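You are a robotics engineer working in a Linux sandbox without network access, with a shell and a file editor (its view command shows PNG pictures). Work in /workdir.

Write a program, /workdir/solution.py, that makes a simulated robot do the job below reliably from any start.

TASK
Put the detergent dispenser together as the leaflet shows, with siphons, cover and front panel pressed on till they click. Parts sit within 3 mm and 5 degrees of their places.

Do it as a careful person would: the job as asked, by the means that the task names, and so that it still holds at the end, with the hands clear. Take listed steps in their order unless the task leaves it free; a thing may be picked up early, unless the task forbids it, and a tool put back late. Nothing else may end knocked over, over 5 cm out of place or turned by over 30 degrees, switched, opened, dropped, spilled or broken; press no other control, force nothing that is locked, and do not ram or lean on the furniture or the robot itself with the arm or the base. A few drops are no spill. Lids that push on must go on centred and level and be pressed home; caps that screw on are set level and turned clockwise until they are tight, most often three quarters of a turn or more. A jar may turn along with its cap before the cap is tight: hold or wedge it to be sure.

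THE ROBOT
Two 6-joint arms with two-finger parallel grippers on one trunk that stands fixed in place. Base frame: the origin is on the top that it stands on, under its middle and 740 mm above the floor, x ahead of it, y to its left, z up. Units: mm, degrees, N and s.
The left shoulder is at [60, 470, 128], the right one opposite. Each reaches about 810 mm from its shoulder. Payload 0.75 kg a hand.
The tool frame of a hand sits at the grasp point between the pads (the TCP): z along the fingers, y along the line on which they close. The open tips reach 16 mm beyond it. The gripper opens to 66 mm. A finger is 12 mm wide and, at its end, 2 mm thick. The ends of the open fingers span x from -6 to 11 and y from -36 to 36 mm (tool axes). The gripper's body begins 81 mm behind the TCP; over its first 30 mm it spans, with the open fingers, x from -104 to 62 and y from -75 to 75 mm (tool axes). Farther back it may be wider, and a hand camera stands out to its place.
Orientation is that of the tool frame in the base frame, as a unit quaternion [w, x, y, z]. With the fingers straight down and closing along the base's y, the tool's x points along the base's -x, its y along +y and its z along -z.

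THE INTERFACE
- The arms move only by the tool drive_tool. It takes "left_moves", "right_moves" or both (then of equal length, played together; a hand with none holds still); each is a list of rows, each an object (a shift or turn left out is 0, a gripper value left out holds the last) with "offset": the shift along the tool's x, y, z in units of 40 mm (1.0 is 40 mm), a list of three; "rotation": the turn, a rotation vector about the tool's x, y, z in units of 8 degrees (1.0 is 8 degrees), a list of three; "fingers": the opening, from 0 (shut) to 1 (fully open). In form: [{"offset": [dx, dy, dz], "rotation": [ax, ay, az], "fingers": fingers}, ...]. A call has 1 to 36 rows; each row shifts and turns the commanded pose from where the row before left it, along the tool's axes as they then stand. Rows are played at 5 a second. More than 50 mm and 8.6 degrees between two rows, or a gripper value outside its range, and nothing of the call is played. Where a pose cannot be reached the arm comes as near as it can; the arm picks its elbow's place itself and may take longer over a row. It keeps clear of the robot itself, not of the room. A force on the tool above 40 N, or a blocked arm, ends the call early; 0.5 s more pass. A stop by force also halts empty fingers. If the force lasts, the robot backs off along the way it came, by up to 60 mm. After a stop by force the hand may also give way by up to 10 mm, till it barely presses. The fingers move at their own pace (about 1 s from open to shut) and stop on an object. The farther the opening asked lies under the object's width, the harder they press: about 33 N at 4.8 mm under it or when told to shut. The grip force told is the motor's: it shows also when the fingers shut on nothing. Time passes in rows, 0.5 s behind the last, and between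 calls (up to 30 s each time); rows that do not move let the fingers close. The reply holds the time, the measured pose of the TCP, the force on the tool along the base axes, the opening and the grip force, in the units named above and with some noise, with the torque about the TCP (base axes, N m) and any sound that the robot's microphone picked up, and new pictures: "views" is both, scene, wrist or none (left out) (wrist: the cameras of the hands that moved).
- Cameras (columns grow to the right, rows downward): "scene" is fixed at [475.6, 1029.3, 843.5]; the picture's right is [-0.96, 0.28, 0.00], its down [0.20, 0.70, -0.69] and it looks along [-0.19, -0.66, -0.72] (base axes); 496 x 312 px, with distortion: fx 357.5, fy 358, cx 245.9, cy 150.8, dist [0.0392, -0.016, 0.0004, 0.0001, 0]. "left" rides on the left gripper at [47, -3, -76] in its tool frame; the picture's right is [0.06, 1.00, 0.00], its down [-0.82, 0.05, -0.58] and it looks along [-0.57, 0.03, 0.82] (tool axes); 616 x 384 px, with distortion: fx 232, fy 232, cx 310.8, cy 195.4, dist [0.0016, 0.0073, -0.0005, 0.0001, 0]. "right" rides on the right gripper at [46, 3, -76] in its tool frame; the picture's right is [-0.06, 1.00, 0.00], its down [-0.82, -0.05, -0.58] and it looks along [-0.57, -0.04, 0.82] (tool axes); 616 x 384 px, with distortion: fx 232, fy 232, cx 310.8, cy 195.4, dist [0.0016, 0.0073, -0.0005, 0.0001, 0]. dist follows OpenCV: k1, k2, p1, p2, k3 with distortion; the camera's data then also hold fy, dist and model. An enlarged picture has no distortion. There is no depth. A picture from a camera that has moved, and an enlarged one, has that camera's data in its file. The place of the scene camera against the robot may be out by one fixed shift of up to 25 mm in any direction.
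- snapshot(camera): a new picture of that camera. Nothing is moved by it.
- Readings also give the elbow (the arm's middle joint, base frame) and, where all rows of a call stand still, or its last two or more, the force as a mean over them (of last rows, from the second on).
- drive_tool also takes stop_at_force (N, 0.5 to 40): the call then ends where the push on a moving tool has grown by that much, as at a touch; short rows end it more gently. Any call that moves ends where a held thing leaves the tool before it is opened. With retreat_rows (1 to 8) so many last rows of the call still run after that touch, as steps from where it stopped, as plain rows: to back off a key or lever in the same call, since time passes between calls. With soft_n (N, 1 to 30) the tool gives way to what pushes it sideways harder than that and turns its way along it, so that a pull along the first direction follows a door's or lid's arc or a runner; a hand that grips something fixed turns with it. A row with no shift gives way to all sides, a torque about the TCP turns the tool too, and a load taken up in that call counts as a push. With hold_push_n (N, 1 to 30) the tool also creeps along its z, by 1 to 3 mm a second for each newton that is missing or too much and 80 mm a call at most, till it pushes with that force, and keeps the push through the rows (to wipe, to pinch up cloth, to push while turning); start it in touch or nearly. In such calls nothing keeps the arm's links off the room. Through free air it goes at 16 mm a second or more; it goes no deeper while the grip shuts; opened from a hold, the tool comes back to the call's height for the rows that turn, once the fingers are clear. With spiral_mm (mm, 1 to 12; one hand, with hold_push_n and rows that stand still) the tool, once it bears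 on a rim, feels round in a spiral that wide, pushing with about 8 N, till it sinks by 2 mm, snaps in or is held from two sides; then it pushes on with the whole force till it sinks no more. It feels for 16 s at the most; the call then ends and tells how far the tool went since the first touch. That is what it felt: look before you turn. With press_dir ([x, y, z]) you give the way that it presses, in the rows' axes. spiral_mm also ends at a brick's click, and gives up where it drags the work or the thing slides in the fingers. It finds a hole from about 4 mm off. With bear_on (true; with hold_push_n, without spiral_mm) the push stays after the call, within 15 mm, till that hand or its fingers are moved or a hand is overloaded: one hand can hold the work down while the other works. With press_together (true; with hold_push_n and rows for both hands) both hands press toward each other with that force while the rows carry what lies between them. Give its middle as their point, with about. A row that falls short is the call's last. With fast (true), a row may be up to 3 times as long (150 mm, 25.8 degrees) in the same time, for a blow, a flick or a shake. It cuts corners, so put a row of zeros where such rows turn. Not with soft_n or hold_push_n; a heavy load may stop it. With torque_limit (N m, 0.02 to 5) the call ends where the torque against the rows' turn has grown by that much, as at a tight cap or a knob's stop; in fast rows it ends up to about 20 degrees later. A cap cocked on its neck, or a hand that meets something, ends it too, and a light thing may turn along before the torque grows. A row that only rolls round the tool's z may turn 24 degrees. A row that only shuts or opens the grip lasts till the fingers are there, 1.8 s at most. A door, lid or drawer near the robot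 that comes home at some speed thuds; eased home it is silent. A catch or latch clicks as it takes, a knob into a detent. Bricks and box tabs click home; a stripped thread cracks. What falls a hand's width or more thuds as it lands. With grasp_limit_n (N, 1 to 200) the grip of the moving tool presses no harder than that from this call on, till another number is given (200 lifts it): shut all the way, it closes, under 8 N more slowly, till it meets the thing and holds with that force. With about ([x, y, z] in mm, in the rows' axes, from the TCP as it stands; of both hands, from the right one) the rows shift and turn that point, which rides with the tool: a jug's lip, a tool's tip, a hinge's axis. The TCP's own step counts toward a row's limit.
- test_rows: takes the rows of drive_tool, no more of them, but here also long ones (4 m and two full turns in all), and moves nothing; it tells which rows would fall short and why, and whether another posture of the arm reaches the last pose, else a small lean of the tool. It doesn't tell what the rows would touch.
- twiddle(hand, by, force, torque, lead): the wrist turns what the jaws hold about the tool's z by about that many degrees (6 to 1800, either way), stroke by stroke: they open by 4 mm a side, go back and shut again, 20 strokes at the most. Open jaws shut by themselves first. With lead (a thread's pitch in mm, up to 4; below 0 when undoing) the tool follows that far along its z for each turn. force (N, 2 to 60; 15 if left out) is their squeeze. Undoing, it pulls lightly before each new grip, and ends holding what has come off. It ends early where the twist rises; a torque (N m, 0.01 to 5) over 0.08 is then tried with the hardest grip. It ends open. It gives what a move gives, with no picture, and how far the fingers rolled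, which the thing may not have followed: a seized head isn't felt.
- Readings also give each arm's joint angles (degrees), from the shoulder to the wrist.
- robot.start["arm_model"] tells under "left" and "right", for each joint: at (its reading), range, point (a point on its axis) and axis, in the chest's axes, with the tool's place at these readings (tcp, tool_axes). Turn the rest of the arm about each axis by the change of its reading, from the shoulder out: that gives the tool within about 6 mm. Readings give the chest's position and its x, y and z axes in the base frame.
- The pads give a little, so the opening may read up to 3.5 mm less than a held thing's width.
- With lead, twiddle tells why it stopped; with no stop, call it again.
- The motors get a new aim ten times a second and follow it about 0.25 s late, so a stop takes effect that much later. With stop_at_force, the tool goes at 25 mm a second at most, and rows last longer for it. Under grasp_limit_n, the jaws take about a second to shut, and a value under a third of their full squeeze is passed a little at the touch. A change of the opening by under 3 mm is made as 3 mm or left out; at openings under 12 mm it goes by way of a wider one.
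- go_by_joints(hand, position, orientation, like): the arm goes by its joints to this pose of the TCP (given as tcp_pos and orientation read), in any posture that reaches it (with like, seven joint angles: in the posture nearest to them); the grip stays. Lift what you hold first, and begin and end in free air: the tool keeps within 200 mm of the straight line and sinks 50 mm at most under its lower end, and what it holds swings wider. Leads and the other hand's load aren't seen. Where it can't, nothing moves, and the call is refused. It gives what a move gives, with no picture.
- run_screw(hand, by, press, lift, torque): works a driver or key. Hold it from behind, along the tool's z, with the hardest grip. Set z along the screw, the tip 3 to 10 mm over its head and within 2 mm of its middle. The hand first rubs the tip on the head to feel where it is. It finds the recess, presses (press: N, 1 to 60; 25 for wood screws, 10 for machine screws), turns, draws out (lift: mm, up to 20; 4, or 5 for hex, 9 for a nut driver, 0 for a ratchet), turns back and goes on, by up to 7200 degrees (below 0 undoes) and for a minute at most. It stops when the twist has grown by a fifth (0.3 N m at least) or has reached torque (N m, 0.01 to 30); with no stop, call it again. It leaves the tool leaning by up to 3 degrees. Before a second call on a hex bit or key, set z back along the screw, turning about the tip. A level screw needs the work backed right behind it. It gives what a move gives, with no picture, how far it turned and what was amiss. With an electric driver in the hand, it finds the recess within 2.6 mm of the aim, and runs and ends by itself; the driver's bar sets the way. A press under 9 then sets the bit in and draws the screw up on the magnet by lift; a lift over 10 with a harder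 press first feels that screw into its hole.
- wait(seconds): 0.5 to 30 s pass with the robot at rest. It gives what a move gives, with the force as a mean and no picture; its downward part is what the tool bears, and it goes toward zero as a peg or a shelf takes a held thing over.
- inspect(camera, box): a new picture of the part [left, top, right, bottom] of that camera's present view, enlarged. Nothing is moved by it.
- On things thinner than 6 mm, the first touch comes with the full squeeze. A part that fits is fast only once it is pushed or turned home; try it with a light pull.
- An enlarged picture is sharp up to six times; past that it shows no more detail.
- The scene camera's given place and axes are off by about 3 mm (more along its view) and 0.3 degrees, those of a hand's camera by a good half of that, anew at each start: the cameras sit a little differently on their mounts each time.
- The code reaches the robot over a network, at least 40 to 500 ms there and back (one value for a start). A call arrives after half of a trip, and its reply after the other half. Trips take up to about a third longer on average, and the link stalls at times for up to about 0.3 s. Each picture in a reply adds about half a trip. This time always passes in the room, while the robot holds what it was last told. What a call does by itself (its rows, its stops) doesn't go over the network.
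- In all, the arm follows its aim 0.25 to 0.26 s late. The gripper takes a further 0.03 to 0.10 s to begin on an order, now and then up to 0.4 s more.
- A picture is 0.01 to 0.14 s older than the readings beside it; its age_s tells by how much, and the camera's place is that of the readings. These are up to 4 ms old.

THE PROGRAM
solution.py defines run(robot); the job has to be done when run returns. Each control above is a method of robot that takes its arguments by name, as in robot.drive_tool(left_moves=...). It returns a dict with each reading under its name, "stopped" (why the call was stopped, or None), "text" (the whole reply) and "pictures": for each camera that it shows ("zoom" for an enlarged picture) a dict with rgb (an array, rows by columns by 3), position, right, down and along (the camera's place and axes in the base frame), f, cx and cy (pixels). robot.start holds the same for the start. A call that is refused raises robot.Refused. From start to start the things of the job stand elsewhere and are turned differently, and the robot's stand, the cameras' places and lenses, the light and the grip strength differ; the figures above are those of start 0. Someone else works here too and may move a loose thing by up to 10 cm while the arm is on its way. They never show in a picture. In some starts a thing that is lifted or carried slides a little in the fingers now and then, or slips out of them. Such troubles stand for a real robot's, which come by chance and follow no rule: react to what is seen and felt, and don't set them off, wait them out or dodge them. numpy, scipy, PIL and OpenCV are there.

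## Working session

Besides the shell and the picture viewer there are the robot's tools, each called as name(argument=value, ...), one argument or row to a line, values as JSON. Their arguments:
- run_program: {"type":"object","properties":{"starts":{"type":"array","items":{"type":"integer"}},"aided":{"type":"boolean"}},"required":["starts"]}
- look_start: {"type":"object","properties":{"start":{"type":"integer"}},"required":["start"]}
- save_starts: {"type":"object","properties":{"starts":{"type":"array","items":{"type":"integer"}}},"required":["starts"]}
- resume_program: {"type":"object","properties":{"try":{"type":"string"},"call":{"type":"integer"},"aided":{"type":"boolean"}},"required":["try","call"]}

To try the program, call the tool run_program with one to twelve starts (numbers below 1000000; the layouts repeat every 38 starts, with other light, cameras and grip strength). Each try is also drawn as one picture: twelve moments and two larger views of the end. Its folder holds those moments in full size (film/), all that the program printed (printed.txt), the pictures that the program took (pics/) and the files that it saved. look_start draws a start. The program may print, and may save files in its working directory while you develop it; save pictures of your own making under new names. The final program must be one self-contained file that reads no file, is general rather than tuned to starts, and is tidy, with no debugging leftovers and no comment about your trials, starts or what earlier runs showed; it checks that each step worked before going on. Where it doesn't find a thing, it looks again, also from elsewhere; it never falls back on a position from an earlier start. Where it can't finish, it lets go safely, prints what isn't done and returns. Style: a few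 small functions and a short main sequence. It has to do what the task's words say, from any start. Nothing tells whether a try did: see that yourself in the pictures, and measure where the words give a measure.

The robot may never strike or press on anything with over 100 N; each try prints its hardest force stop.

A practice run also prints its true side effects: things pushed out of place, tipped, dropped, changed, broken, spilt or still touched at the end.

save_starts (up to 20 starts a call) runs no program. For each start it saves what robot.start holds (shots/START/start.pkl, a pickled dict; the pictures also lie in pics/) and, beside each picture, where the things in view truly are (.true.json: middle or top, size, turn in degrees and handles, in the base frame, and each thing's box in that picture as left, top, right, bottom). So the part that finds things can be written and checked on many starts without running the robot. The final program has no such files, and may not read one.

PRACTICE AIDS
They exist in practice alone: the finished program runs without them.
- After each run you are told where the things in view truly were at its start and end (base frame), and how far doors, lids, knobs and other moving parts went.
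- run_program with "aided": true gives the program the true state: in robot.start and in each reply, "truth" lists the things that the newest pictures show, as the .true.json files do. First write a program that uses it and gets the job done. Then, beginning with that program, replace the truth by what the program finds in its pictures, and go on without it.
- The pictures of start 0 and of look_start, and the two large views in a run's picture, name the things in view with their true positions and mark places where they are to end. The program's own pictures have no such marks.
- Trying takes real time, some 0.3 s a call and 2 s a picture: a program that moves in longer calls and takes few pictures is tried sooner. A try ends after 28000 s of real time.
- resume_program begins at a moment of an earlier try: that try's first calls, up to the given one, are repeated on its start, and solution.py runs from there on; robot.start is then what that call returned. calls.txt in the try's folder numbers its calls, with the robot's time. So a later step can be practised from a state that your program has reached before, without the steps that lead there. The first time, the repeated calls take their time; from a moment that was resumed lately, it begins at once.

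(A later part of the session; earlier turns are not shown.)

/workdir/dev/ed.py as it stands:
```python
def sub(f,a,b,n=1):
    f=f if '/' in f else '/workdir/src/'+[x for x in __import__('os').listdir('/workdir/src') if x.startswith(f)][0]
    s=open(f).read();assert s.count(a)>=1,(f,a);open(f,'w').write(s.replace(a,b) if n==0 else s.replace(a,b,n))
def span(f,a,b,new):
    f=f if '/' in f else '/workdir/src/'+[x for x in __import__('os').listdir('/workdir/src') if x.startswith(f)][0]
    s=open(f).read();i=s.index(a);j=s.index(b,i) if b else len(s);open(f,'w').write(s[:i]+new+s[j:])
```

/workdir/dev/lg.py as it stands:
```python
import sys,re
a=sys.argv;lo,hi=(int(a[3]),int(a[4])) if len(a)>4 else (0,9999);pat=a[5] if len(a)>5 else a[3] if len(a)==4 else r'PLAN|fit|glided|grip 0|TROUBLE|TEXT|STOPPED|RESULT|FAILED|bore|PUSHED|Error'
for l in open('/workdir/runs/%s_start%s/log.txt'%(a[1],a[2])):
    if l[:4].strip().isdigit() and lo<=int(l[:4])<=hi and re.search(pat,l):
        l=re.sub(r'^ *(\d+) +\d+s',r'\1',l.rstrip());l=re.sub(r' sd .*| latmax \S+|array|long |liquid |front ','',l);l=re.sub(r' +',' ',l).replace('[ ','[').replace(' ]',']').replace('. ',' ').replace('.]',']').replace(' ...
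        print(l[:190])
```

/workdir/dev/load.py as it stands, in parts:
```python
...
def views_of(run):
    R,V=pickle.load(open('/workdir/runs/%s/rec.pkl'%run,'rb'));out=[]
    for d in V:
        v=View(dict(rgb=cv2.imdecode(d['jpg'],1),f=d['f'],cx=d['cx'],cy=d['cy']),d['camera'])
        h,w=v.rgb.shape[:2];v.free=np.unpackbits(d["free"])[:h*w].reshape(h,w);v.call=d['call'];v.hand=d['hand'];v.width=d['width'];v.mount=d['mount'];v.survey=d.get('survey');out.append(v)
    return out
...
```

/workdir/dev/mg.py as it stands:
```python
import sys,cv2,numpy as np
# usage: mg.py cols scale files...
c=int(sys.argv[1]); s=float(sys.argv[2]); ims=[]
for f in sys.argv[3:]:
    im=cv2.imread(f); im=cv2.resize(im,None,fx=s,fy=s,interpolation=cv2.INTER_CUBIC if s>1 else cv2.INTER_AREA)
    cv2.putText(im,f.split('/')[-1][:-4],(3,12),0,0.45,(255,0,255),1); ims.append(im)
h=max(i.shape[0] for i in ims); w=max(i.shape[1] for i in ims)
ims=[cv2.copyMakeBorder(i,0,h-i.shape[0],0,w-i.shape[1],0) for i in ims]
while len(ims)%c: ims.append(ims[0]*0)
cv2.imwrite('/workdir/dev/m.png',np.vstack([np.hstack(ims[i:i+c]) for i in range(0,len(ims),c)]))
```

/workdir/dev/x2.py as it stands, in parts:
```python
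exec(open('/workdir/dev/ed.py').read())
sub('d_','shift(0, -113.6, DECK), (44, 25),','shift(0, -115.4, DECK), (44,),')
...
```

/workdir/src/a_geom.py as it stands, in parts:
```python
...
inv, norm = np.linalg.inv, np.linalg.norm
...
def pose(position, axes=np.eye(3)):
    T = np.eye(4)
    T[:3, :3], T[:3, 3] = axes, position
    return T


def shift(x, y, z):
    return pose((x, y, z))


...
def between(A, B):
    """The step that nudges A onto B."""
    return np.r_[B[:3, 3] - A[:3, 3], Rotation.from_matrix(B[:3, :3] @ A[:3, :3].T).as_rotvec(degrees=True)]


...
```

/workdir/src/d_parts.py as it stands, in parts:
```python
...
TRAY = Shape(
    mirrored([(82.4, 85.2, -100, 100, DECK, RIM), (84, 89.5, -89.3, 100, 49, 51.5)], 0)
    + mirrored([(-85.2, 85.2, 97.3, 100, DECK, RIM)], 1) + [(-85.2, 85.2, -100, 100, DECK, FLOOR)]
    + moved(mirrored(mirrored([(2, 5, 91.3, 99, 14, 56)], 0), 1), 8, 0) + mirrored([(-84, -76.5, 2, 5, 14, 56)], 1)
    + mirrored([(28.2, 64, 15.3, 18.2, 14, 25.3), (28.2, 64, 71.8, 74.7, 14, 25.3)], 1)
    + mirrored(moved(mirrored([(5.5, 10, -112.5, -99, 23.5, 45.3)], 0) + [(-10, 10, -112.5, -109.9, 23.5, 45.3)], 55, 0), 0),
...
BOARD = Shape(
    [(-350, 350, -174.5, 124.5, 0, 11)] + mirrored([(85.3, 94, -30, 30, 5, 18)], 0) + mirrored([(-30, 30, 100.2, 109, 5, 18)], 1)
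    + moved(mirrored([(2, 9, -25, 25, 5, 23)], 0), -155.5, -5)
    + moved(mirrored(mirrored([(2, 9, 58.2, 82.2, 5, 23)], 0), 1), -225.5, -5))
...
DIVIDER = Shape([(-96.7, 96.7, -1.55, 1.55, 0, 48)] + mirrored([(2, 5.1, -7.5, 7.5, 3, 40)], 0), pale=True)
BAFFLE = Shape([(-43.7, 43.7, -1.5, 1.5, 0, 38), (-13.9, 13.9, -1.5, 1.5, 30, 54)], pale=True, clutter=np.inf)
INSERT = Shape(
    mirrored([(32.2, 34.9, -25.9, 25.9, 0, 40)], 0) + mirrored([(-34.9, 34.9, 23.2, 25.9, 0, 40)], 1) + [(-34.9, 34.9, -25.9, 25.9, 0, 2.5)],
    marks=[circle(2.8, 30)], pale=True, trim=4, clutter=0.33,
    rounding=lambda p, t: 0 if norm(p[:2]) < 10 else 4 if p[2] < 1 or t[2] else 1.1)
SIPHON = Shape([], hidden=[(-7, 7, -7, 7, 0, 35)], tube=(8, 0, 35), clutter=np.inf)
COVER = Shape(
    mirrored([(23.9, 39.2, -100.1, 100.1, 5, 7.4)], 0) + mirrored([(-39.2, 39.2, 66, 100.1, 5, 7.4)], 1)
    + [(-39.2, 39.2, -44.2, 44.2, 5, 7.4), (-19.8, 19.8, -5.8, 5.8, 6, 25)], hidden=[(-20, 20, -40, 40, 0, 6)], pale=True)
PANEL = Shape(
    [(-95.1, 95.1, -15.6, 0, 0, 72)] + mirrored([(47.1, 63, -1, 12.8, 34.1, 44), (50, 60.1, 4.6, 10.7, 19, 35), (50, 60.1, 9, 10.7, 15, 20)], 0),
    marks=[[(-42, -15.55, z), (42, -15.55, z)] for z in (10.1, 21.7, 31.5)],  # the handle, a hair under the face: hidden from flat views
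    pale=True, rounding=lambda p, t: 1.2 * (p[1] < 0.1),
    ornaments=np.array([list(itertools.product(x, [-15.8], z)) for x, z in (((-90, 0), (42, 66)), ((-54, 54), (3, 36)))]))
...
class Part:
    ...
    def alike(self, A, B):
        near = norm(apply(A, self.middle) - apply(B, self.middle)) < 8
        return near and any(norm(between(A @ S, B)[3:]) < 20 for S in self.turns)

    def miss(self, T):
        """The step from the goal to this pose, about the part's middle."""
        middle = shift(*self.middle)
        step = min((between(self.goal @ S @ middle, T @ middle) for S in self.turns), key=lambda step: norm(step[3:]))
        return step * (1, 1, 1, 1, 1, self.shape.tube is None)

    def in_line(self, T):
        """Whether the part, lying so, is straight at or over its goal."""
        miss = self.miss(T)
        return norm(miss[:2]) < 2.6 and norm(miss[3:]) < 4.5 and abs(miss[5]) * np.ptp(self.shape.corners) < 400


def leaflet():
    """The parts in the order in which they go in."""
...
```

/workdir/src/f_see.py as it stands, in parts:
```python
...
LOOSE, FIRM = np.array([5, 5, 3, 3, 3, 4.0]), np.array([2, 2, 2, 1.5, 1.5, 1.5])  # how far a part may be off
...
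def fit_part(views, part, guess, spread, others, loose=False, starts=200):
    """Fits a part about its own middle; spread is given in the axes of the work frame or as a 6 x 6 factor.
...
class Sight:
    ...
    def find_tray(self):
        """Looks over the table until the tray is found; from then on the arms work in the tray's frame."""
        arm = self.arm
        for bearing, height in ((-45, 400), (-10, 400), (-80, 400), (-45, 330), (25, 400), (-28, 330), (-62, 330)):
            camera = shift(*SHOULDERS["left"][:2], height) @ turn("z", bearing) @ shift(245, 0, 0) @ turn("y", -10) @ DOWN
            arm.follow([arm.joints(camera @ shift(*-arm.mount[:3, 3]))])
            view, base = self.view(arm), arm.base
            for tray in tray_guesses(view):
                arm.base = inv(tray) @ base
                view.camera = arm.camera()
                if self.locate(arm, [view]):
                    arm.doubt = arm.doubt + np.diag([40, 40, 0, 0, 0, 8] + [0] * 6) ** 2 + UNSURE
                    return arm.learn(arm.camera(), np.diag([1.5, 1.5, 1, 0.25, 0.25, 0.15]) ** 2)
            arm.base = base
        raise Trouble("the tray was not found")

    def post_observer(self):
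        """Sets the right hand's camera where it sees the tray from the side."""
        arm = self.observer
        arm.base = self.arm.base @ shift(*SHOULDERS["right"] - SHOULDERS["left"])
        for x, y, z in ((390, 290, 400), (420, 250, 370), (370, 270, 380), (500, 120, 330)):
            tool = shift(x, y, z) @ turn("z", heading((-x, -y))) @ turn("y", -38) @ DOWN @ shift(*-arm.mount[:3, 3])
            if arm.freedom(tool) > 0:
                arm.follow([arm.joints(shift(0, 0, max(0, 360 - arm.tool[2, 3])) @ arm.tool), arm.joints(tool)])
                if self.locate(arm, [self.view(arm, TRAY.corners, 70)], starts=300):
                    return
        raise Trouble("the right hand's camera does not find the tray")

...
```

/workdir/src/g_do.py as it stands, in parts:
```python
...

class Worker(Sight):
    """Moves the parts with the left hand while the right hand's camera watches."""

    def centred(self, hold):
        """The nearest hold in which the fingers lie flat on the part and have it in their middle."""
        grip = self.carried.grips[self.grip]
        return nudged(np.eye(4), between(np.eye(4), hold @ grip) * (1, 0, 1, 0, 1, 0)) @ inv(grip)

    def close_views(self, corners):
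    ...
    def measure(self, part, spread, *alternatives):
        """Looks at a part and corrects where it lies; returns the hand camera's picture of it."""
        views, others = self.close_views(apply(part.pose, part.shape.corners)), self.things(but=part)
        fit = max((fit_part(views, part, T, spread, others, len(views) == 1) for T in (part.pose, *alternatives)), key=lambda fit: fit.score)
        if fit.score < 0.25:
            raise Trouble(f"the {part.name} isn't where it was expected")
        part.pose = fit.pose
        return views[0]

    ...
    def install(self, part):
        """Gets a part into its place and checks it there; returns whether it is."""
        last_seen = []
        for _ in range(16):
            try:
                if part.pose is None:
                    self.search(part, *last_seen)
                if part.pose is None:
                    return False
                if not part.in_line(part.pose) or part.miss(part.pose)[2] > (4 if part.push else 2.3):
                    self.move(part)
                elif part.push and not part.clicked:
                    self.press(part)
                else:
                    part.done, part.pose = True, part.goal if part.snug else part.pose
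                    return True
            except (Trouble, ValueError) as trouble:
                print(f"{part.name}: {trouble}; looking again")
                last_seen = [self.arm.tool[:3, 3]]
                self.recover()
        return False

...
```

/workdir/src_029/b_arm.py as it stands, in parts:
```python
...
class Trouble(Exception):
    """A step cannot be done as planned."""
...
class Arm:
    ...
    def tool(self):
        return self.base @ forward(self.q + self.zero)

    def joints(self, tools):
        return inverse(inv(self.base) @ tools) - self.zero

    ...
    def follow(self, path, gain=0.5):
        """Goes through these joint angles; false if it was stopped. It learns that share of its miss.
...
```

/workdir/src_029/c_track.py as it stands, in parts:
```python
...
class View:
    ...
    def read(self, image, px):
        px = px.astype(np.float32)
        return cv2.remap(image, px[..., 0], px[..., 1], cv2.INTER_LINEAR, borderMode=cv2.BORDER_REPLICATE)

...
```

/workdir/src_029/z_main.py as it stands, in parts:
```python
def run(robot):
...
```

run_program(
  starts=[395,396,397,399,400,401,402,403],
)

```text
start 395: the program ran to its end; ended at 1558 s after 717 calls; force stops 0; side effects: none; picture: runs/032_start395/film.png
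truly, at the start (base frame, mm): long divider middle [481.0, 417.0, 35.0], turned -45.0 degrees; liquid baffle middle [431.0, 368.0, 38.0], turned -45.0 degrees; softener insert middle [281.0, 75.0, 31.0], turned -26.0 degrees; bleach insert middle [184.0, 141.0, 31.0], turned -135.0 degrees; softener siphon middle [161.0, 229.0, 19.0], turned -109.0 degrees; bleach siphon middle [95.0, 187.0, 29.0], turned -135.0 degrees; insert cover middle [113.0, 49.0, 24.0], turned -135.0 degrees; front panel middle [575.0, 521.0, 24.0], turned 62.0 degrees; detergent dispenser middle [321.0, 259.0, 37.0], turned -135.0 degrees; grey work board middle [308.0, 272.0, 12.0], turned -135.0 degrees; dispenser leaflet middle [502.0, 78.0, 133.0], turned -135.0 degrees
truly, at the end (base frame, mm): long divider middle [320.0, 247.0, 39.0], turned -45.0 degrees; liquid baffle middle [353.0, 280.0, 42.0], turned -135.0 degrees; softener insert middle [262.0, 251.0, 35.0], turned 45.0 degrees; bleach insert middle [326.0, 188.0, 35.0], turned -135.0 degrees; softener siphon middle [262.0, 251.0, 37.0], turned -77.0 degrees; bleach siphon middle [326.0, 188.0, 37.0], turned -90.0 degrees; insert cover middle [293.0, 221.0, 71.0], turned -135.0 degrees; front panel middle [244.0, 335.0, 48.0], turned -135.0 degrees; detergent dispenser middle [321.0, 258.0, 37.0], turned -135.0 degrees; grey work board middle [308.0, 272.0, 12.0], turned -135.0 degrees; dispenser leaflet middle [502.0, 78.0, 133.0], turned -135.0 degrees
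cover: test drop; looking again
cover: test drop; looking again
cover: the cover isn't where it was expected; looking again
front panel: test drop; looking again
front panel: test drop; looking again
front panel: test drop; looking again
The dispenser is put together.

start 396: the program ran to its end; ended at 1130 s after 566 calls; force stops 0; side effects: none; picture: runs/032_start396/film.png
truly, at the start (base frame, mm): long divider middle [516.0, 382.0, 35.0], turned -45.0 degrees; liquid baffle middle [467.0, 332.0, 38.0], turned -45.0 degrees; softener insert middle [307.0, 27.0, 31.0], turned -107.0 degrees; bleach insert middle [231.0, 138.0, 31.0], turned 167.0 degrees; softener siphon middle [173.0, 194.0, 29.0], turned -135.0 degrees; bleach siphon middle [131.0, 152.0, 29.0], turned -135.0 degrees; insert cover middle [148.0, 14.0, 24.0], turned -135.0 degrees; front panel middle [606.0, 487.0, 24.0], turned -156.0 degrees; detergent dispenser middle [356.0, 224.0, 37.0], turned -135.0 degrees; grey work board middle [343.0, 237.0, 12.0], turned -135.0 degrees
truly, at the end (base frame, mm): long divider middle [356.0, 213.0, 39.0], turned 135.0 degrees; liquid baffle middle [388.0, 245.0, 42.0], turned -135.0 degrees; softener insert middle [297.0, 218.0, 35.0], turned -135.0 degrees; bleach insert middle [361.0, 153.0, 35.0], turned -135.0 degrees; bleach siphon middle [361.0, 153.0, 37.0], turned -115.0 degrees; insert cover middle [329.0, 186.0, 71.0], turned 45.0 degrees; front panel middle [279.0, 300.0, 48.0], turned -135.0 degrees; detergent dispenser middle [357.0, 223.0, 37.0], turned -135.0 degrees; grey work board middle [343.0, 237.0, 12.0], turned -135.0 degrees; dispenser leaflet middle [526.0, 16.0, 133.0], turned -134.0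 degrees
long divider: test drop; looking again
long divider: the long divider lies where it can't be gripped; looking again
front panel: test drop; looking again
The dispenser is put together.

start 397: the program ran to its end; ended at 462 s after 139 calls; force stops 0; side effects: none; picture: runs/032_start397/film.png
truly, at the start (base frame, mm): long divider middle [516.0, 382.0, 35.0], turned -45.0 degrees; liquid baffle middle [467.0, 332.0, 38.0], turned -45.0 degrees; softener insert middle [320.0, 59.0, 31.0], turned -39.0 degrees; bleach insert middle [219.0, 106.0, 31.0], turned -135.0 degrees; softener siphon middle [173.0, 194.0, 29.0], turned -135.0 degrees; bleach siphon middle [131.0, 152.0, 29.0], turned -135.0 degrees; insert cover middle [148.0, 14.0, 24.0], turned -135.0 degrees; front panel middle [595.0, 482.0, 25.0], turned -116.0 degrees; detergent dispenser middle [356.0, 224.0, 37.0], turned -135.0 degrees; grey work board middle [343.0, 237.0, 12.0], turned -135.0 degrees
truly, at the end (base frame, mm): long divider middle [388.0, 247.0, 23.0], turned -46.0 degrees; liquid baffle middle [467.0, 332.0, 38.0], turned -45.0 degrees; softener insert middle [320.0, 59.0, 31.0], turned -39.0 degrees; bleach insert middle [219.0, 106.0, 31.0], turned -135.0 degrees; softener siphon middle [173.0, 194.0, 29.0], turned -135.0 degrees; bleach siphon middle [131.0, 152.0, 29.0], turned -135.0 degrees; insert cover middle [148.0, 14.0, 24.0], turned -135.0 degrees; front panel middle [595.0, 482.0, 25.0], turned -116.0 degrees; detergent dispenser middle [356.0, 224.0, 37.0], turned -135.0 degrees; grey work board middle [343.0, 237.0, 12.0], turned -135.0 degrees; dispenser leaflet middle [475.0, -33.0, 133.0], turned -136.0 degrees
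long divider: test drop; looking again
Not done: long divider, liquid baffle, bleach insert, softener insert, bleach siphon, softener siphon, cover, front panel

start 399: the program ran to its end; ended at 1991 s after 788 calls; force stops 0; side effects: none; picture: runs/032_start399/film.png
truly, at the start (base frame, mm): long divider middle [516.0, 382.0, 35.0], turned -45.0 degrees; liquid baffle middle [467.0, 332.0, 38.0], turned -45.0 degrees; softener insert middle [321.0, 37.0, 31.0], turned 57.0 degrees; bleach insert middle [227.0, 138.0, 31.0], turned 11.0 degrees; insert cover middle [148.0, 14.0, 24.0], turned -135.0 degrees; front panel middle [609.0, 460.0, 25.0], turned -111.0 degrees; detergent dispenser middle [356.0, 224.0, 37.0], turned -135.0 degrees; grey work board middle [343.0, 237.0, 12.0], turned -135.0 degrees
truly, at the end (base frame, mm): long divider middle [356.0, 213.0, 39.0], turned 135.0 degrees; liquid baffle middle [389.0, 245.0, 42.0], turned -135.0 degrees; softener insert middle [298.0, 216.0, 35.0], turned -135.0 degrees; bleach insert middle [362.0, 153.0, 35.0], turned 45.0 degrees; softener siphon middle [298.0, 216.0, 37.0], turned -61.0 degrees; bleach siphon middle [362.0, 153.0, 37.0], turned 105.0 degrees; insert cover middle [329.0, 186.0, 71.0], turned -135.0 degrees; front panel middle [280.0, 300.0, 48.0], turned -135.0 degrees; detergent dispenser middle [357.0, 223.0, 37.0], turned -135.0 degrees; grey work board middle [343.0, 237.0, 12.0], turned -135.0 degrees; dispenser leaflet middle [534.0, 34.0, 133.0], turned -136.0 degrees
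long divider: test drop; looking again
cover: test drop; looking again
cover: test drop; looking again
front panel: test drop; looking again
front panel: test drop; looking again
front panel: test drop; looking again
The dispenser is put together.

start 400: the program ran to its end; ended at 94 s after 18 calls; force stops 0; side effects: none; picture: runs/032_start400/film.png
truly, at the start (base frame, mm): long divider middle [447.0, 386.0, 21.0], turned 139.0 degrees; liquid baffle middle [465.0, 331.0, 38.0], turned -45.0 degrees; softener insert middle [274.0, 55.0, 31.0], turned -117.0 degrees; bleach insert middle [209.0, 137.0, 31.0], turned -21.0 degrees; softener siphon middle [173.0, 194.0, 29.0], turned -135.0 degrees; bleach siphon middle [131.0, 152.0, 29.0], turned -135.0 degrees; insert cover middle [148.0, 14.0, 24.0], turned -135.0 degrees; front panel middle [555.0, 433.0, 25.0], turned -32.0 degrees; detergent dispenser middle [356.0, 224.0, 37.0], turned -135.0 degrees; grey work board middle [343.0, 237.0, 12.0], turned -135.0 degrees; dispenser leaflet middle [563.0, 56.0, 133.0], turned -133.0 degrees
truly, at the end (base frame, mm): long divider middle [447.0, 386.0, 21.0], turned 139.0 degrees; liquid baffle middle [465.0, 331.0, 38.0], turned -45.0 degrees; softener insert middle [274.0, 55.0, 31.0], turned -117.0 degrees; bleach insert middle [209.0, 137.0, 31.0], turned -21.0 degrees; softener siphon middle [173.0, 194.0, 29.0], turned -135.0 degrees; bleach siphon middle [131.0, 152.0, 29.0], turned -135.0 degrees; insert cover middle [148.0, 14.0, 24.0], turned -135.0 degrees; front panel middle [555.0, 433.0, 25.0], turned -32.0 degrees; detergent dispenser middle [356.0, 224.0, 37.0], turned -135.0 degrees; grey work board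 middle [343.0, 237.0, 12.0], turned -135.0 degrees; dispenser leaflet middle [563.0, 56.0, 133.0], turned -133.0 degrees
a pose is out of reach
Not done: long divider, liquid baffle, bleach insert, softener insert, bleach siphon, softener siphon, cover, front panel

start 401: the program ran to its end; ended at 2726 s after 1214 calls; force stops 1, the hardest at 40 N; side effects: none; picture: runs/032_start401/film.png
truly, at the start (base frame, mm): long divider middle [516.0, 382.0, 35.0], turned -45.0 degrees; liquid baffle middle [467.0, 332.0, 38.0], turned -45.0 degrees; softener insert middle [297.0, 68.0, 31.0], turned -18.0 degrees; bleach insert middle [192.0, 117.0, 31.0], turned -88.0 degrees; softener siphon middle [173.0, 194.0, 29.0], turned -135.0 degrees; bleach siphon middle [131.0, 152.0, 29.0], turned -135.0 degrees; insert cover middle [148.0, 14.0, 24.0], turned -135.0 degrees; front panel middle [568.0, 434.0, 47.0], turned 135.0 degrees; detergent dispenser middle [356.0, 224.0, 37.0], turned -135.0 degrees; grey work board middle [343.0, 237.0, 12.0], turned -135.0 degrees
truly, at the end (base frame, mm): long divider middle [286.0, 19.0, 67.0], turned -109.0 degrees; liquid baffle middle [466.0, 331.0, 38.0], turned -45.0 degrees; softener insert middle [299.0, 67.0, 31.0], turned -18.0 degrees; bleach insert middle [189.0, 118.0, 31.0], turned -87.0 degrees; softener siphon middle [174.0, 195.0, 29.0], turned -135.0 degrees; bleach siphon middle [132.0, 153.0, 29.0], turned -135.0 degrees; insert cover middle [149.0, 15.0, 24.0], turned -135.0 degrees; front panel middle [569.0, 435.0, 47.0], turned 135.0 degrees; detergent dispenser middle [356.0, 226.0, 41.0], turned -137.0 degrees; grey work board middle [344.0, 238.0, 12.0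], turned -135.0 degrees; dispenser leaflet middle [552.0, 50.0, 133.0], turned -138.0 degrees
long divider: test drop; looking again
long divider: the long divider does not go in; looking again
long divider: the long divider does not go in; looking again
long divider: the fingers missed the long divider; looking again
long divider: the long divider has slid in the fingers; looking again
long divider: the long divider does not go in; looking again
long divider: the long divider does not go in; looking again
Not done: long divider, liquid baffle, bleach insert, softener insert, bleach siphon, softener siphon, cover, front panel

start 402: the program ran to its end; ended at 1322 s after 676 calls; force stops 0; side effects: none; picture: runs/032_start402/film.png
truly, at the start (base frame, mm): long divider middle [516.0, 382.0, 35.0], turned -45.0 degrees; liquid baffle middle [467.0, 332.0, 38.0], turned -45.0 degrees; softener insert middle [290.0, 28.0, 31.0], turned 69.0 degrees; bleach insert middle [219.0, 106.0, 31.0], turned -135.0 degrees; softener siphon middle [164.0, 199.0, 19.0], turned 173.0 degrees; bleach siphon middle [131.0, 152.0, 29.0], turned -135.0 degrees; insert cover middle [148.0, 14.0, 24.0], turned -135.0 degrees; front panel middle [568.0, 434.0, 47.0], turned 135.0 degrees; detergent dispenser middle [356.0, 224.0, 37.0], turned -135.0 degrees; grey work board middle [343.0, 237.0, 12.0], turned -135.0 degrees
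truly, at the end (base frame, mm): long divider middle [355.0, 213.0, 39.0], turned -45.0 degrees; liquid baffle middle [388.0, 245.0, 42.0], turned -135.0 degrees; softener insert middle [297.0, 216.0, 35.0], turned 45.0 degrees; bleach insert middle [360.0, 154.0, 35.0], turned 45.0 degrees; softener siphon middle [297.0, 216.0, 37.0], turned -67.0 degrees; bleach siphon middle [360.0, 154.0, 37.0], turned 22.0 degrees; insert cover middle [329.0, 186.0, 71.0], turned 45.0 degrees; front panel middle [280.0, 300.0, 48.0], turned -135.0 degrees; detergent dispenser middle [357.0, 223.0, 37.0], turned -135.0 degrees; grey work board middle [343.0, 237.0, 12.0], turned -135.0 degrees; dispenser leaflet middle [566.0, 54.0, 133.0], turned -134.0 degrees
cover: test drop; looking again
cover: test drop; looking again
front panel: test drop; looking again
front panel: test drop; looking again
front panel: test drop; looking again
The dispenser is put together.

start 403: the program ran to its end; ended at 544 s after 145 calls; force stops 0; side effects: none; picture: runs/032_start403/film.png
truly, at the start (base frame, mm): long divider middle [516.0, 382.0, 35.0], turned -45.0 degrees; liquid baffle middle [467.0, 332.0, 38.0], turned -45.0 degrees; softener insert middle [268.0, 39.0, 31.0], turned -166.0 degrees; bleach insert middle [221.0, 153.0, 31.0], turned -94.0 degrees; softener siphon middle [173.0, 194.0, 29.0], turned -135.0 degrees; bleach siphon middle [131.0, 152.0, 29.0], turned -135.0 degrees; insert cover middle [148.0, 14.0, 24.0], turned -135.0 degrees; front panel middle [611.0, 482.0, 24.0], turned 4.0 degrees; detergent dispenser middle [356.0, 224.0, 37.0], turned -135.0 degrees; grey work board middle [343.0, 237.0, 12.0], turned -135.0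 degrees
truly, at the end (base frame, mm): long divider middle [375.0, 227.0, 41.0], turned -42.0 degrees; liquid baffle middle [467.0, 332.0, 38.0], turned -45.0 degrees; softener insert middle [268.0, 39.0, 31.0], turned -166.0 degrees; bleach insert middle [221.0, 153.0, 31.0], turned -94.0 degrees; softener siphon middle [173.0, 194.0, 29.0], turned -135.0 degrees; bleach siphon middle [131.0, 152.0, 29.0], turned -135.0 degrees; insert cover middle [148.0, 14.0, 24.0], turned -135.0 degrees; front panel middle [611.0, 482.0, 24.0], turned 4.0 degrees; detergent dispenser middle [356.0, 224.0, 37.0], turned -135.0 degrees; grey work board middle [343.0, 237.0, 12.0], turned -135.0 degrees; dispenser leaflet middle [513.0, 12.0, 133.0], turned -138.0 degrees
long divider: test drop; looking again
Not done: long divider, liquid baffle, bleach insert, softener insert, bleach siphon, softener siphon, cover, front panel
```

```bash
cd /workdir && cut -c1-150 runs/032_start400/log.txt | grep -v FOUND | tail -12; python3 - <<'E'
exec(open('/workdir/dev/load.py').read())
s=pickle.load(open('shots/20/start.pkl','rb'));print({k:v for k,v in s.items() if k.startswith('right_') and ('tcp' in k or 'joint' in k)})
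E
echo; python3 dev/lg.py 032 401 0 330 'DROPPED|TROUBLE|PLAN|FOUND divider|STOPPED|PUSHED|FAILED' | cut -c1-175 | head -30
```

```text
   2   6s locate l  m0.64 n551 [  6.3 -20.4   1.7   2.6   1.2  -1. ]
   5  21s locate l  m0.65 n483 [ 5.  -3.2 -1.7 -0.4  0.1  0. ]
   8  36s locate l  m0.74 n644 [ 0.3 -0.2  0.8  0.   0.2  0.2]
   9  63s   recognise hints [] ['long divider', 'liquid baffle', 'front panel']
  12  92s locate l  m0.64 n669 [ 0.2 -3.  -2.4 -0.5  0.2 -0.3]
  16 110s locate l  m0.67 n788 [-0.5  0.6 -1.   0.1 -0.4  0.2]
  17 137s   recognise hints [] []
  17 137s TROUBLE a pose is out of reach
  18 155s end 233 MB
{'right_tcp_pos': [394.6, -470.2, 202.1], 'right_joint angles': [0.0, -3.7, 0.0, 99.4, 0.0, 85.5, 0.2]}

20 PLAN divider grip 21 [-226 -28.3 47.6] [-90 0.3 178.1] to [8 0 15.4] [90 0 0] True q [-9 24 92 0 64 37] [-39 11 111 -1 59 7]
31 DROPPED divider row 19 [-131.8 15 100.1] [94.1 2.1 1.3]
31 TROUBLE test drop
54 PLAN divider grip 16 [-178.7 6.6 52.8] [-179.4 12 -179.9] to [8 0 15.4] [-90 0 0] True q [-12 29 84 -11 75 128] [-60 21 105 37 71 -122]
107 PLAN divider grip 1 [5.4 -22.5 50.1] [-90.2 0.1 178.1] to [8 0 15.4] [-90 0 0] True q [-40 11 111 1 58 5] [-40 11 111 -1 59 7]
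151 PLAN divider grip 20 [8.5 26.5 51.2] [-90 0.4 179.8] to [8 0 15.4] [-90 0 0] True q [-41 20 98 -1 63 5] [-41 19 99 -1 63 5]
248 PUSHED: not entered
269 PUSHED: not entered
292 PUSHED: not entered
313 PUSHED: not entered
```

```bash
cd /workdir && ls runs/032_start400/pics | head -5; python3 - <<'E'
exec(open('/workdir/dev/load.py').read())
import collections
for f in sorted(glob.glob('runs/03[2]_*/pics/000_right.json'))+sorted(glob.glob('runs/029_*/pics/000_right.json'))[:3]:
    d=json.load(open(f));print(f[9:17],np.round(d['position']),np.round(d['along'],2))
c=collections.Counter()
for f in glob.glob('shots/*/start.pkl'):
    s=pickle.load(open(f,'rb'));c[(tuple(np.round(np.array(s['right_joint angles'])/5)*5),tuple(np.round(np.array(s['left_joint angles'])/10)*10))]+=1
for k,v in c.most_common(8): print(v,np.array(k[0]),np.array(k[1]))
E
python3 dev/lg.py 032 401 54 250 'fit div|glided|grip|RESULT' | cut -c1-150 | head -36
```

```text
000_left.json
000_left.png
000_right.json
000_right.png
000_scene.json
start395 [ 351. -467.  280.] [ 0.56 -0.04 -0.83]
start396 [ 350. -468.  280.] [ 0.56 -0.03 -0.83]
start397 [ 349. -468.  280.] [ 0.56 -0.03 -0.83]
start399 [ 350. -469.  280.] [ 0.56 -0.03 -0.83]
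start400 [241.   4. 306.] [ 0.56 -0.05 -0.82]
start401 [ 350. -466.  280.] [ 0.56 -0.04 -0.83]
start402 [ 349. -465.  280.] [ 0.56 -0.04 -0.83]
start403 [ 350. -468.  279.] [ 0.56 -0.04 -0.83]
start380 [ 351. -468.  280.] [ 0.56 -0.04 -0.83]
start383 [ 348. -468.  280.] [ 0.56 -0.03 -0.83]
start385 [ 348. -466.  280.] [ 0.56 -0.04 -0.83]
5 [  0.  -5.   0. 100.  -0.  85.   0.] [ 40. -10.   0.  80.   0. 110.  40.]
4 [  0.  -5.   0. 100.  -0.  85.  -0.] [ 30. -10.   0.  80.   0. 110.  30.]
3 [  0.  -5.   0. 100.  -0.  85.  -0.] [ 10. -10.   0.  80.   0. 110.  10.]
2 [  0.  -5.   0. 100.   0.  85.   0.] [ 20. -20.   0.  90.  -0. 110.  20.]
2 [  0.  -5.   0. 100.  -0.  85.   0.] [ 20. -10.   0.  90.   0. 100.  20.]
2 [  0.  -5.   0. 100.  -0.  85.  -0.] [ 20. -20.   0. 100.   0. 100.  20.]
2 [  0.  -5.   0. 100.  -0.  85.   0.] [  0. -10.   0.  90.  -0. 110.   0.]
2 [  0.  -5.   0. 100.  -0.  85.  -0.] [ 10. -20.   0. 100.   0. 100.  10.]
54 PLAN divider grip 16 [-178.7 6.6 52.8] [-179.4 12 -179.9] to [8 0 15.4] [-90 0 0] True q [-12 29 84 -11 75 128] [-60 21 105 37 71 -122]
66 glided left 0.9 off [0.4 0.3 1 0.2 0.1 -0] w23.5 22.9:3 19.6:3 13.4:3 10.0:0 7.2:3 3.8:3 0.9:3
67 grip 0 -> 8.8
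82 glided left 0.2 off [0.2 0.6 0.2 0 0.1 -0.1] w8.8 5.6:3 2.8:3 0.2:3
102 glided left 3.8 off [-0.2 0.4 3.8 0.3 0.5 -0.1] w8.8 15.7:2 12.3:4 7.0:3 4.2:4 3.9:10 3.8:12 3.8:1
107 PLAN divider grip 1 [5.4 -22.5 50.1] [-90.2 0.1 178.1] to [8 0 15.4] [-90 0 0] True q [-40 11 111 1 58 5] [-40 11 111 -1 59 7]
116 glided left 0.2 off [0.6 0 0.2 0.1 -0.2 0] w16.9 15.3:3 7.5:3 0.2:4
117 grip 0 -> 1.8
127 glided left 0.4 off [-0.1 0.3 0.4 -0.2 -0.1 -0.2] w1.8 6.4:3 2.2:3 0.4:3
146 glided left 3.7 off [-0.7 0.4 3.7 0.1 0.1 0] w1.8 16.6:4 12.4:3 8.8:4 4.6:2 3.6:10 3.6:14 3.7:0
151 PLAN divider grip 20 [8.5 26.5 51.2] [-90 0.4 179.8] to [8 0 15.4] [-90 0 0] True q [-41 20 98 -1 63 5] [-41 19 99 -1 63 5]
160 glided left 0.4 off [-0.3 0.8 0.4 0.2 0 -0.1] w17.2 15.0:3 6.2:3 0.4:4
161 grip 0 -> 1.8
170 glided left -0.1 off [-0.1 0.2 -0.1 -0.3 -0.2 -0.1] w1.8 5.8:3 2.5:3 -0.1:3
186 glided left 36.2 off [0.3 2.6 36.2 0.7 0.1 -0.1] w1.8 40.1:6 38.1:7 36.3:7 36.2:10 36.2:12 36.2:14 36.2:2
204 glided left -0.3 off [0.4 0.4 -0.3 0.1 -0.2 -0.1] w1.8 7.7:3 5.7:3 2.2:3 -0.3:3
224 glided left 31.9 off [1 0.7 31.9 0.3 -0.1 0] w2.2 37.8:9 35.7:9 35.2:11 34.3:12 31.9:11 31.9:15 31.9:1
244 glided left 0.0 off [-0.2 0.1 0 0.1 0 0] w1.8 8.1:2 6.5:2 5.6:3 2.2:-1 0.0:2
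```

```bash
cd /workdir && grep -E 'fit long|locate' runs/032_start401/log.txt | awk '$1>=68 && $1<=172' | sed 's/long divider//; s/  */ /g; s/err.*//' | cut -c1-130; ls runs/032_start401 | grep -E 'v01[0-5].*fit' | tr '\n' ' '; python3 dev/mg.py 2 1.0 $(ls runs/032_start401/v010[5-7]_fit_*.jpg runs/032_start401/v01{49,50,51}_fit_*.jpg 2>/dev/null)
```

```text
 71 326s locate l m0.69 n475 [ 2.6 -2.1 -1.5 0.2 0.1 0. ]
 72 327s locate r m0.63 n805 [ 1.1 -2. 0.5 -0. 0.2 0.6]
 72 328s fit m0.62 n478 [11.4 -1.2 74.3] [-79.3 0.2 1.1] step [-0.4 0.7 0.1 0.4 -1.4 -0.2] 
 75 334s locate l m0.63 n443 [ 0.1 -0.1 0.1 0.1 -0. 0.1]
 76 335s locate r m0.62 n841 [-0.1 0.2 -0. 0. 0. 0. ]
 76 336s fit m0.63 n429 [ 7.2 -0.8 69.6] [-79.2 0.2 -0.1] step [-0.1 0.8 0. 0.2 -0.2 -0.3] 
 85 353s locate l m0.66 n498 [-1. 0.2 -0.2 0. 0.1 0.3]
 86 355s locate r m0.62 n855 [-1.3 0.4 1.6 0.1 -0.1 0.1]
 86 355s fit m0.58 n412 [ 7.3 -0.4 59.1] [-89.5 -0.4 -0.4] step [-0. 0.9 0. 0.1 0.2 -0. ] 
 106 397s locate l m0.54 n596 [ 0.4 0.3 0.5 -0.1 -0.1 0.1]
 107 398s locate r m0.62 n873 [ 0.1 -0.2 0.8 0. -0. 0. ]
 107 399s fit m0.60 n359 [ 4.2 0.6 14.2] [-90.2 0.2 -2. ] step [-3.3 0.1 -1.1 -0.1 1.6 -0.1] 
 107 399s fit m0.60 n356 [ 4.2 0.6 14.2] [-90.2 0.1 -1.9] step [-3.8 0.6 -1.2 0.1 1.9 -0.2] 
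 110 409s locate l m0.74 n686 [-2.6 -2.8 0.1 0.4 0.1 -0.5]
 111 411s locate r m0.64 n855 [-0. -0.2 -0. 0. -0. -0. ]
 111 411s fit m0.47 n675 [ 8.4 4.3 15.4] [-90.3 0.5 0.3] step [ 4.2 3.6 1.1 0.3 -2.2 -0.1] 
 119 427s locate l m0.82 n429 [ 0.5 0.6 -0.2 0.1 0.2 0.1]
 120 428s locate r m0.63 n770 [-0.8 1.1 -2.9 -0.2 0.1 -0. ]
 120 429s fit m0.50 n601 [ 9.1 -3.1 75.4] [-79.5 0.2 -0.4] step [ 0.8 -4.2 -0.5 -0.1 0.5 -0.4] 
 122 433s locate l m0.81 n405 [-0.1 -0.1 0. 0.1 0. 0. ]
 123 434s locate r m0.62 n795 [ 0.2 0.2 -0.5 -0. 0. 0. ]
 123 435s fit m0.51 n625 [ 8. -0.6 69.8] [-78.8 -0.2 0.2] step [-0.1 0.4 0.4 -0.1 0.6 -0.5] 
 130 447s locate l m0.78 n494 [-1. -0.1 0.1 -0. -0.2 0. ]
 131 450s locate r m0.63 n828 [-0.1 0.1 -0.3 -0. 0. 0. ]
 131 450s fit m0.52 n519 [ 6.7 -0.3 60.5] [-89.9 -0.3 0.3] step [-0.1 -0.4 -0.6 -0.1 0.6 -0.5] 
 150 495s locate l m0.74 n666 [ 0. -0.4 -0.1 -0. 0. -0.2]
 151 496s locate r m0.66 n860 [ 0.7 -1.1 1.5 0.1 -0. -0.1]
 151 497s fit m0.47 n680 [ 8.3 3.7 15.1] [-90. 0.4 -0.2] step [ 1.1 3.3 -0. 0.3 0.2 -0. ] 
 151 498s fit m0.46 n644 [ 8.7 3.7 15.1] [-90. 0.4 0.2] step [ 0.7 3.7 -0.3 0.4 -0.2 -0. ] 
 153 502s locate l m0.68 n684 [-0.6 0.4 0.4 -0. -0.2 0. ]
 154 504s locate r m0.67 n869 [ 0.1 -0.3 0.4 0. -0. -0. ]
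 154 504s fit m0.48 n576 [ 8.9 1.4 15.5] [-90. 0.3 0.2] step [ 0.6 -2.3 0.4 -0.1 -0.4 0.1] 
 163 520s locate l m0.76 n552 [ 0.7 0.5 0.1 -0.1 0.1 0.2]
 164 522s locate r m0.63 n767 [-0.6 0.6 -1.2 -0.1 0. 0. ]
 164 523s fit m0.42 n639 [ 7.2 1.7 74.8] [-79.5 0.1 -0.6] step [-0.6 1.2 -1.3 0. 0.5 -0.6] 
 166 535s locate l m0.75 n543 [-0. 0.2 -0.2 -0. -0. -0. ]
 167 536s locate r m0.62 n781 [-0. 0.2 -0.3 -0. 0. 0. ]
 167 537s fit m0.43 n641 [ 7.7 0.6 70.8] [-79.2 0.3 0. ] step [-0.3 0.1 0.4 0.2 0.5 -0.8] 
v0107_fit_0.jpg v0107_fit_1.jpg v0111_fit_0.jpg v0111_fit_1.jpg v0120_fit_0.jpg v0120_fit_1.jpg v0123_fit_0.jpg v0123_fit_1.jpg v0131_fit_0.jpg v0131_fit_1.jpg v0151_fit_0.jpg v0151_fit_1.jpg v0154_fit_0.jpg v0154_fit_1.jpg 
```

View /workdir/dev/m.png

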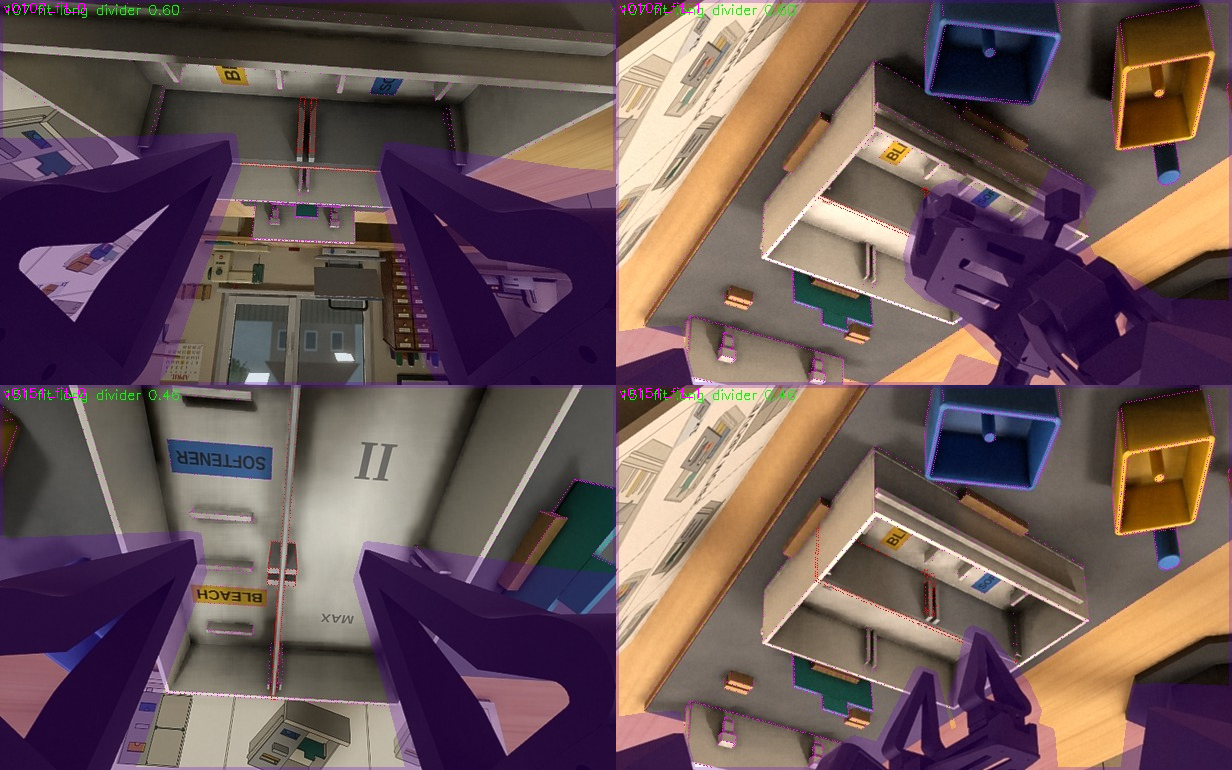

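```bash
cd /workdir && cat > dev/t50.py <<'E'
import os
os.environ['OMP_NUM_THREADS']=os.environ['OPENBLAS_NUM_THREADS']='1'
exec(open('/workdir/dev/load.py').read());cv2.setNumThreads(1)
from multiprocessing import Pool
P={p.name:p for p in leaflet()};SH=[TRAY,BOARD,DIVIDER,BAFFLE,INSERT,SIPHON,COVER,PANEL];TIGHT=np.array([.5,.5,.5,.3,.3,.3])*float(sys.argv[1])
def one(run):
    V=views_of(run);out=[];F=pickle.load(open('runs/%s/fits.pkl'%run,'rb'));seen=set()
    for i,(c,name,vi,guess,spread,others,k,T,m,tr) in enumerate(F):
        p=P[name]
        if c in seen or np.ndim(spread)>1 or spread[0]>3 or norm(p.miss(T)[:3])>7 or not p.snug or p.seat or c>160 and '401' in run: continue
        seen.add(c);vs=[V[i] for i in vi];ot=[(SH[j],U) for j,U in others];free=fit_part(vs,p,guess,spread,ot)
        G=min((p.goal@S for S in p.turns),key=lambda G:norm(between(G,T)[3:]))
        fs=[fit_part(vs,p,shift(*d)@G,TIGHT,ot,starts=20) for d in((0,0,0),(0,0,-3.5),(3.5,0,0),(0,3.5,0))]
        out.append((name,run[-3:],c,free.score,[f.score-free.score for f in fs],p.miss(free.pose),p.in_line(free.pose),[norm(between(shift(*d)@G,f.pose)[:3]) for f,d in zip(fs,((0,0,0),(0,0,-3.5),(3.5,0,0),(0,3.5,0)))]))
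    return out
if __name__=='__main__':
    R=sum(Pool(2).map(one,[r[5:] for r in sorted(glob.glob('runs/02[789]_*')+glob.glob('runs/032_*'))]),[])
    for n in P:
        r=[x for x in R if x[0]==n]
        if not r: continue
        d=np.array([x[4] for x in r]);print(n,len(r),'free %.2f'%np.mean([x[3] for x in r]),'goal min %.2f mean %.2f'%(d[:,0].min(),d[:,0].mean()),'| wrong max',d[:,1:].max(0),'mean',d[:,1:].mean(0),'moved',np.mean([x[7] for x in r],0))
        for x in r:
            if norm(x[5][:2])>1.8 or x[5][2]>1.6 or not x[6]: print('    ',x[1],x[2],np.array(x[4]),x[5].round(1),x[6])
E
python3 dev/t50.py 0.6
```

```text
long divider 32 free 0.54 goal min -0.05 mean -0.01 | wrong max [-0.04 -0.02 -0.01] mean [-0.09 -0.27 -0.08] moved [0.58 1.61 1.44 0.53]
     329 112 [-0.01 -0.08 -0.33 -0.08] [ 0.3  0.2  2.2 -1.5  1.6  0.6] True
     341 73 [-0.05 -0.09 -0.18 -0.08] [ 0.1  0.   5.4  0.6 -0.4 -0. ] True
     355 70 [-0.03 -0.09 -0.14 -0.17] [-1.6  1.2 -0.5 -0.   2.6 -0. ] True
     401 107 [-0.05 -0.25 -0.22 -0.18] [-3.   0.6 -1.2  0.2  2.  -0.2] False
     401 151 [-0.01 -0.1  -0.19 -0.01] [ 0.4  3.6 -0.3  0.4  0.2 -0. ] False
liquid baffle 28 free 0.54 goal min -0.04 mean -0.00 | wrong max [-0.03 -0.01 -0.3 ] mean [-0.11 -0.04 -0.43] moved [0.42 0.48 0.48 0.32]
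cover 27 free 0.57 goal min -0.00 mean 0.00 | wrong max [-0.   -0.13  0.  ] mean [-0.05 -0.2  -0.12] moved [0.73 3.4  1.45 1.85]
front panel 26 free 0.60 goal min -0.01 mean -0.00 | wrong max [-0.01 -0.03  0.01] mean [-0.04 -0.12 -0.05] moved [0.92 2.5  1.51 1.99]
```

```bash
cd /workdir && python3 - <<'E'
exec(open('dev/ed.py').read())
sub('g_','''        if fit.score < 0.25:
            raise Trouble(f"the {part.name} isn't where it was expected")
''','''        if part.alike(part.goal, fit.pose) and part.miss(fit.pose)[2] < SEATED:  # the tray's own edges can draw a fit aside
            home = fit_part(views, part, part.home(fit.pose), FIRM / 6, others, starts=20)
            fit = home if home.score > fit.score - 0.07 else fit
        if fit.score < 0.25:
            raise Trouble(f"the {part.name} isn't where it was expected")
''')
sub('g_','(4 if part.push else 2.3)','(4 if part.push else SEATED)')
sub('g_','''class Worker(Sight):''','''SEATED = 2.3  # a part that is seen higher above its goal is not home


class Worker(Sight):''')
sub('d_','''    def miss(self, T):
        """The step from the goal to this pose, about the part's middle."""
        middle = shift(*self.middle)
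        step = min((between(self.goal @ S @ middle, T @ middle) for S in self.turns), key=lambda step: norm(step[3:]))
        return step * (1, 1, 1, 1, 1, self.shape.tube is None)
''','''    def home(self, T):
        """The goal, turned the way round that is nearest to this pose."""
        return min((self.goal @ S for S in self.turns), key=lambda goal: norm(between(goal, T)[3:]))

    def miss(self, T):
        """The step from the goal to this pose, about the part's middle."""
        middle = shift(*self.middle)
        return between(self.home(T) @ middle, T @ middle) * (1, 1, 1, 1, 1, self.shape.tube is None)
''')
sub('f_','''        arm = self.arm
        for bearing, height in''','''        arm, other = self.arm, self.observer
        other.follow([np.r_[min(other.q[0], 30), -14, 80, 0, 114, 0]])  # up and out of the way
        for bearing, height in''')
sub('f_','''arm.follow([arm.joints(shift(0, 0, max(0, 360 - arm.tool[2, 3])) @ arm.tool), arm.joints(tool)])''','''arm.follow([arm.joints(tool)])''')
sub('f_','''        other.follow([np.r_[min(other.q[0], 30), -14, 80, 0, 114, 0]])  # up and out of the way
''','''        other.follow([np.r_[waist, -14, 80, 0, 114, 0] for waist in (other.q[0], 0)])  # up and out of the way
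''')
E
ls runs/032_start397 | grep search | head -30 | tr '\n' ' '; a=$(ls runs/032_start397 | grep search_0 | tail -1 | cut -c1-5); b=$(ls runs/032_start403 | grep search_0 | tail -1| cut -c1-5); python3 dev/mg.py 2 0.9 runs/032_start397/${a}_search_{0,8}.jpg runs/032_start403/${b}_search_{0,9}.jpg
```

```text
v0017_search_0.jpg v0017_search_1.jpg v0017_search_2.jpg v0017_search_3.jpg v0138_search_0.jpg v0138_search_1.jpg v0138_search_10.jpg v0138_search_11.jpg v0138_search_12.jpg v0138_search_13.jpg v0138_search_14.jpg v0138_search_15.jpg v0138_search_16.jpg v0138_search_17.jpg v0138_search_18.jpg v0138_search_19.jpg v0138_search_2.jpg v0138_search_20.jpg v0138_search_21.jpg v0138_search_22.jpg v0138_search_23.jpg v0138_search_24.jpg v0138_search_25.jpg v0138_search_26.jpg v0138_search_27.jpg v0138_search_3.jpg v0138_search_4.jpg v0138_search_5.jpg v0138_search_6.jpg v0138_search_7.jpg 
```

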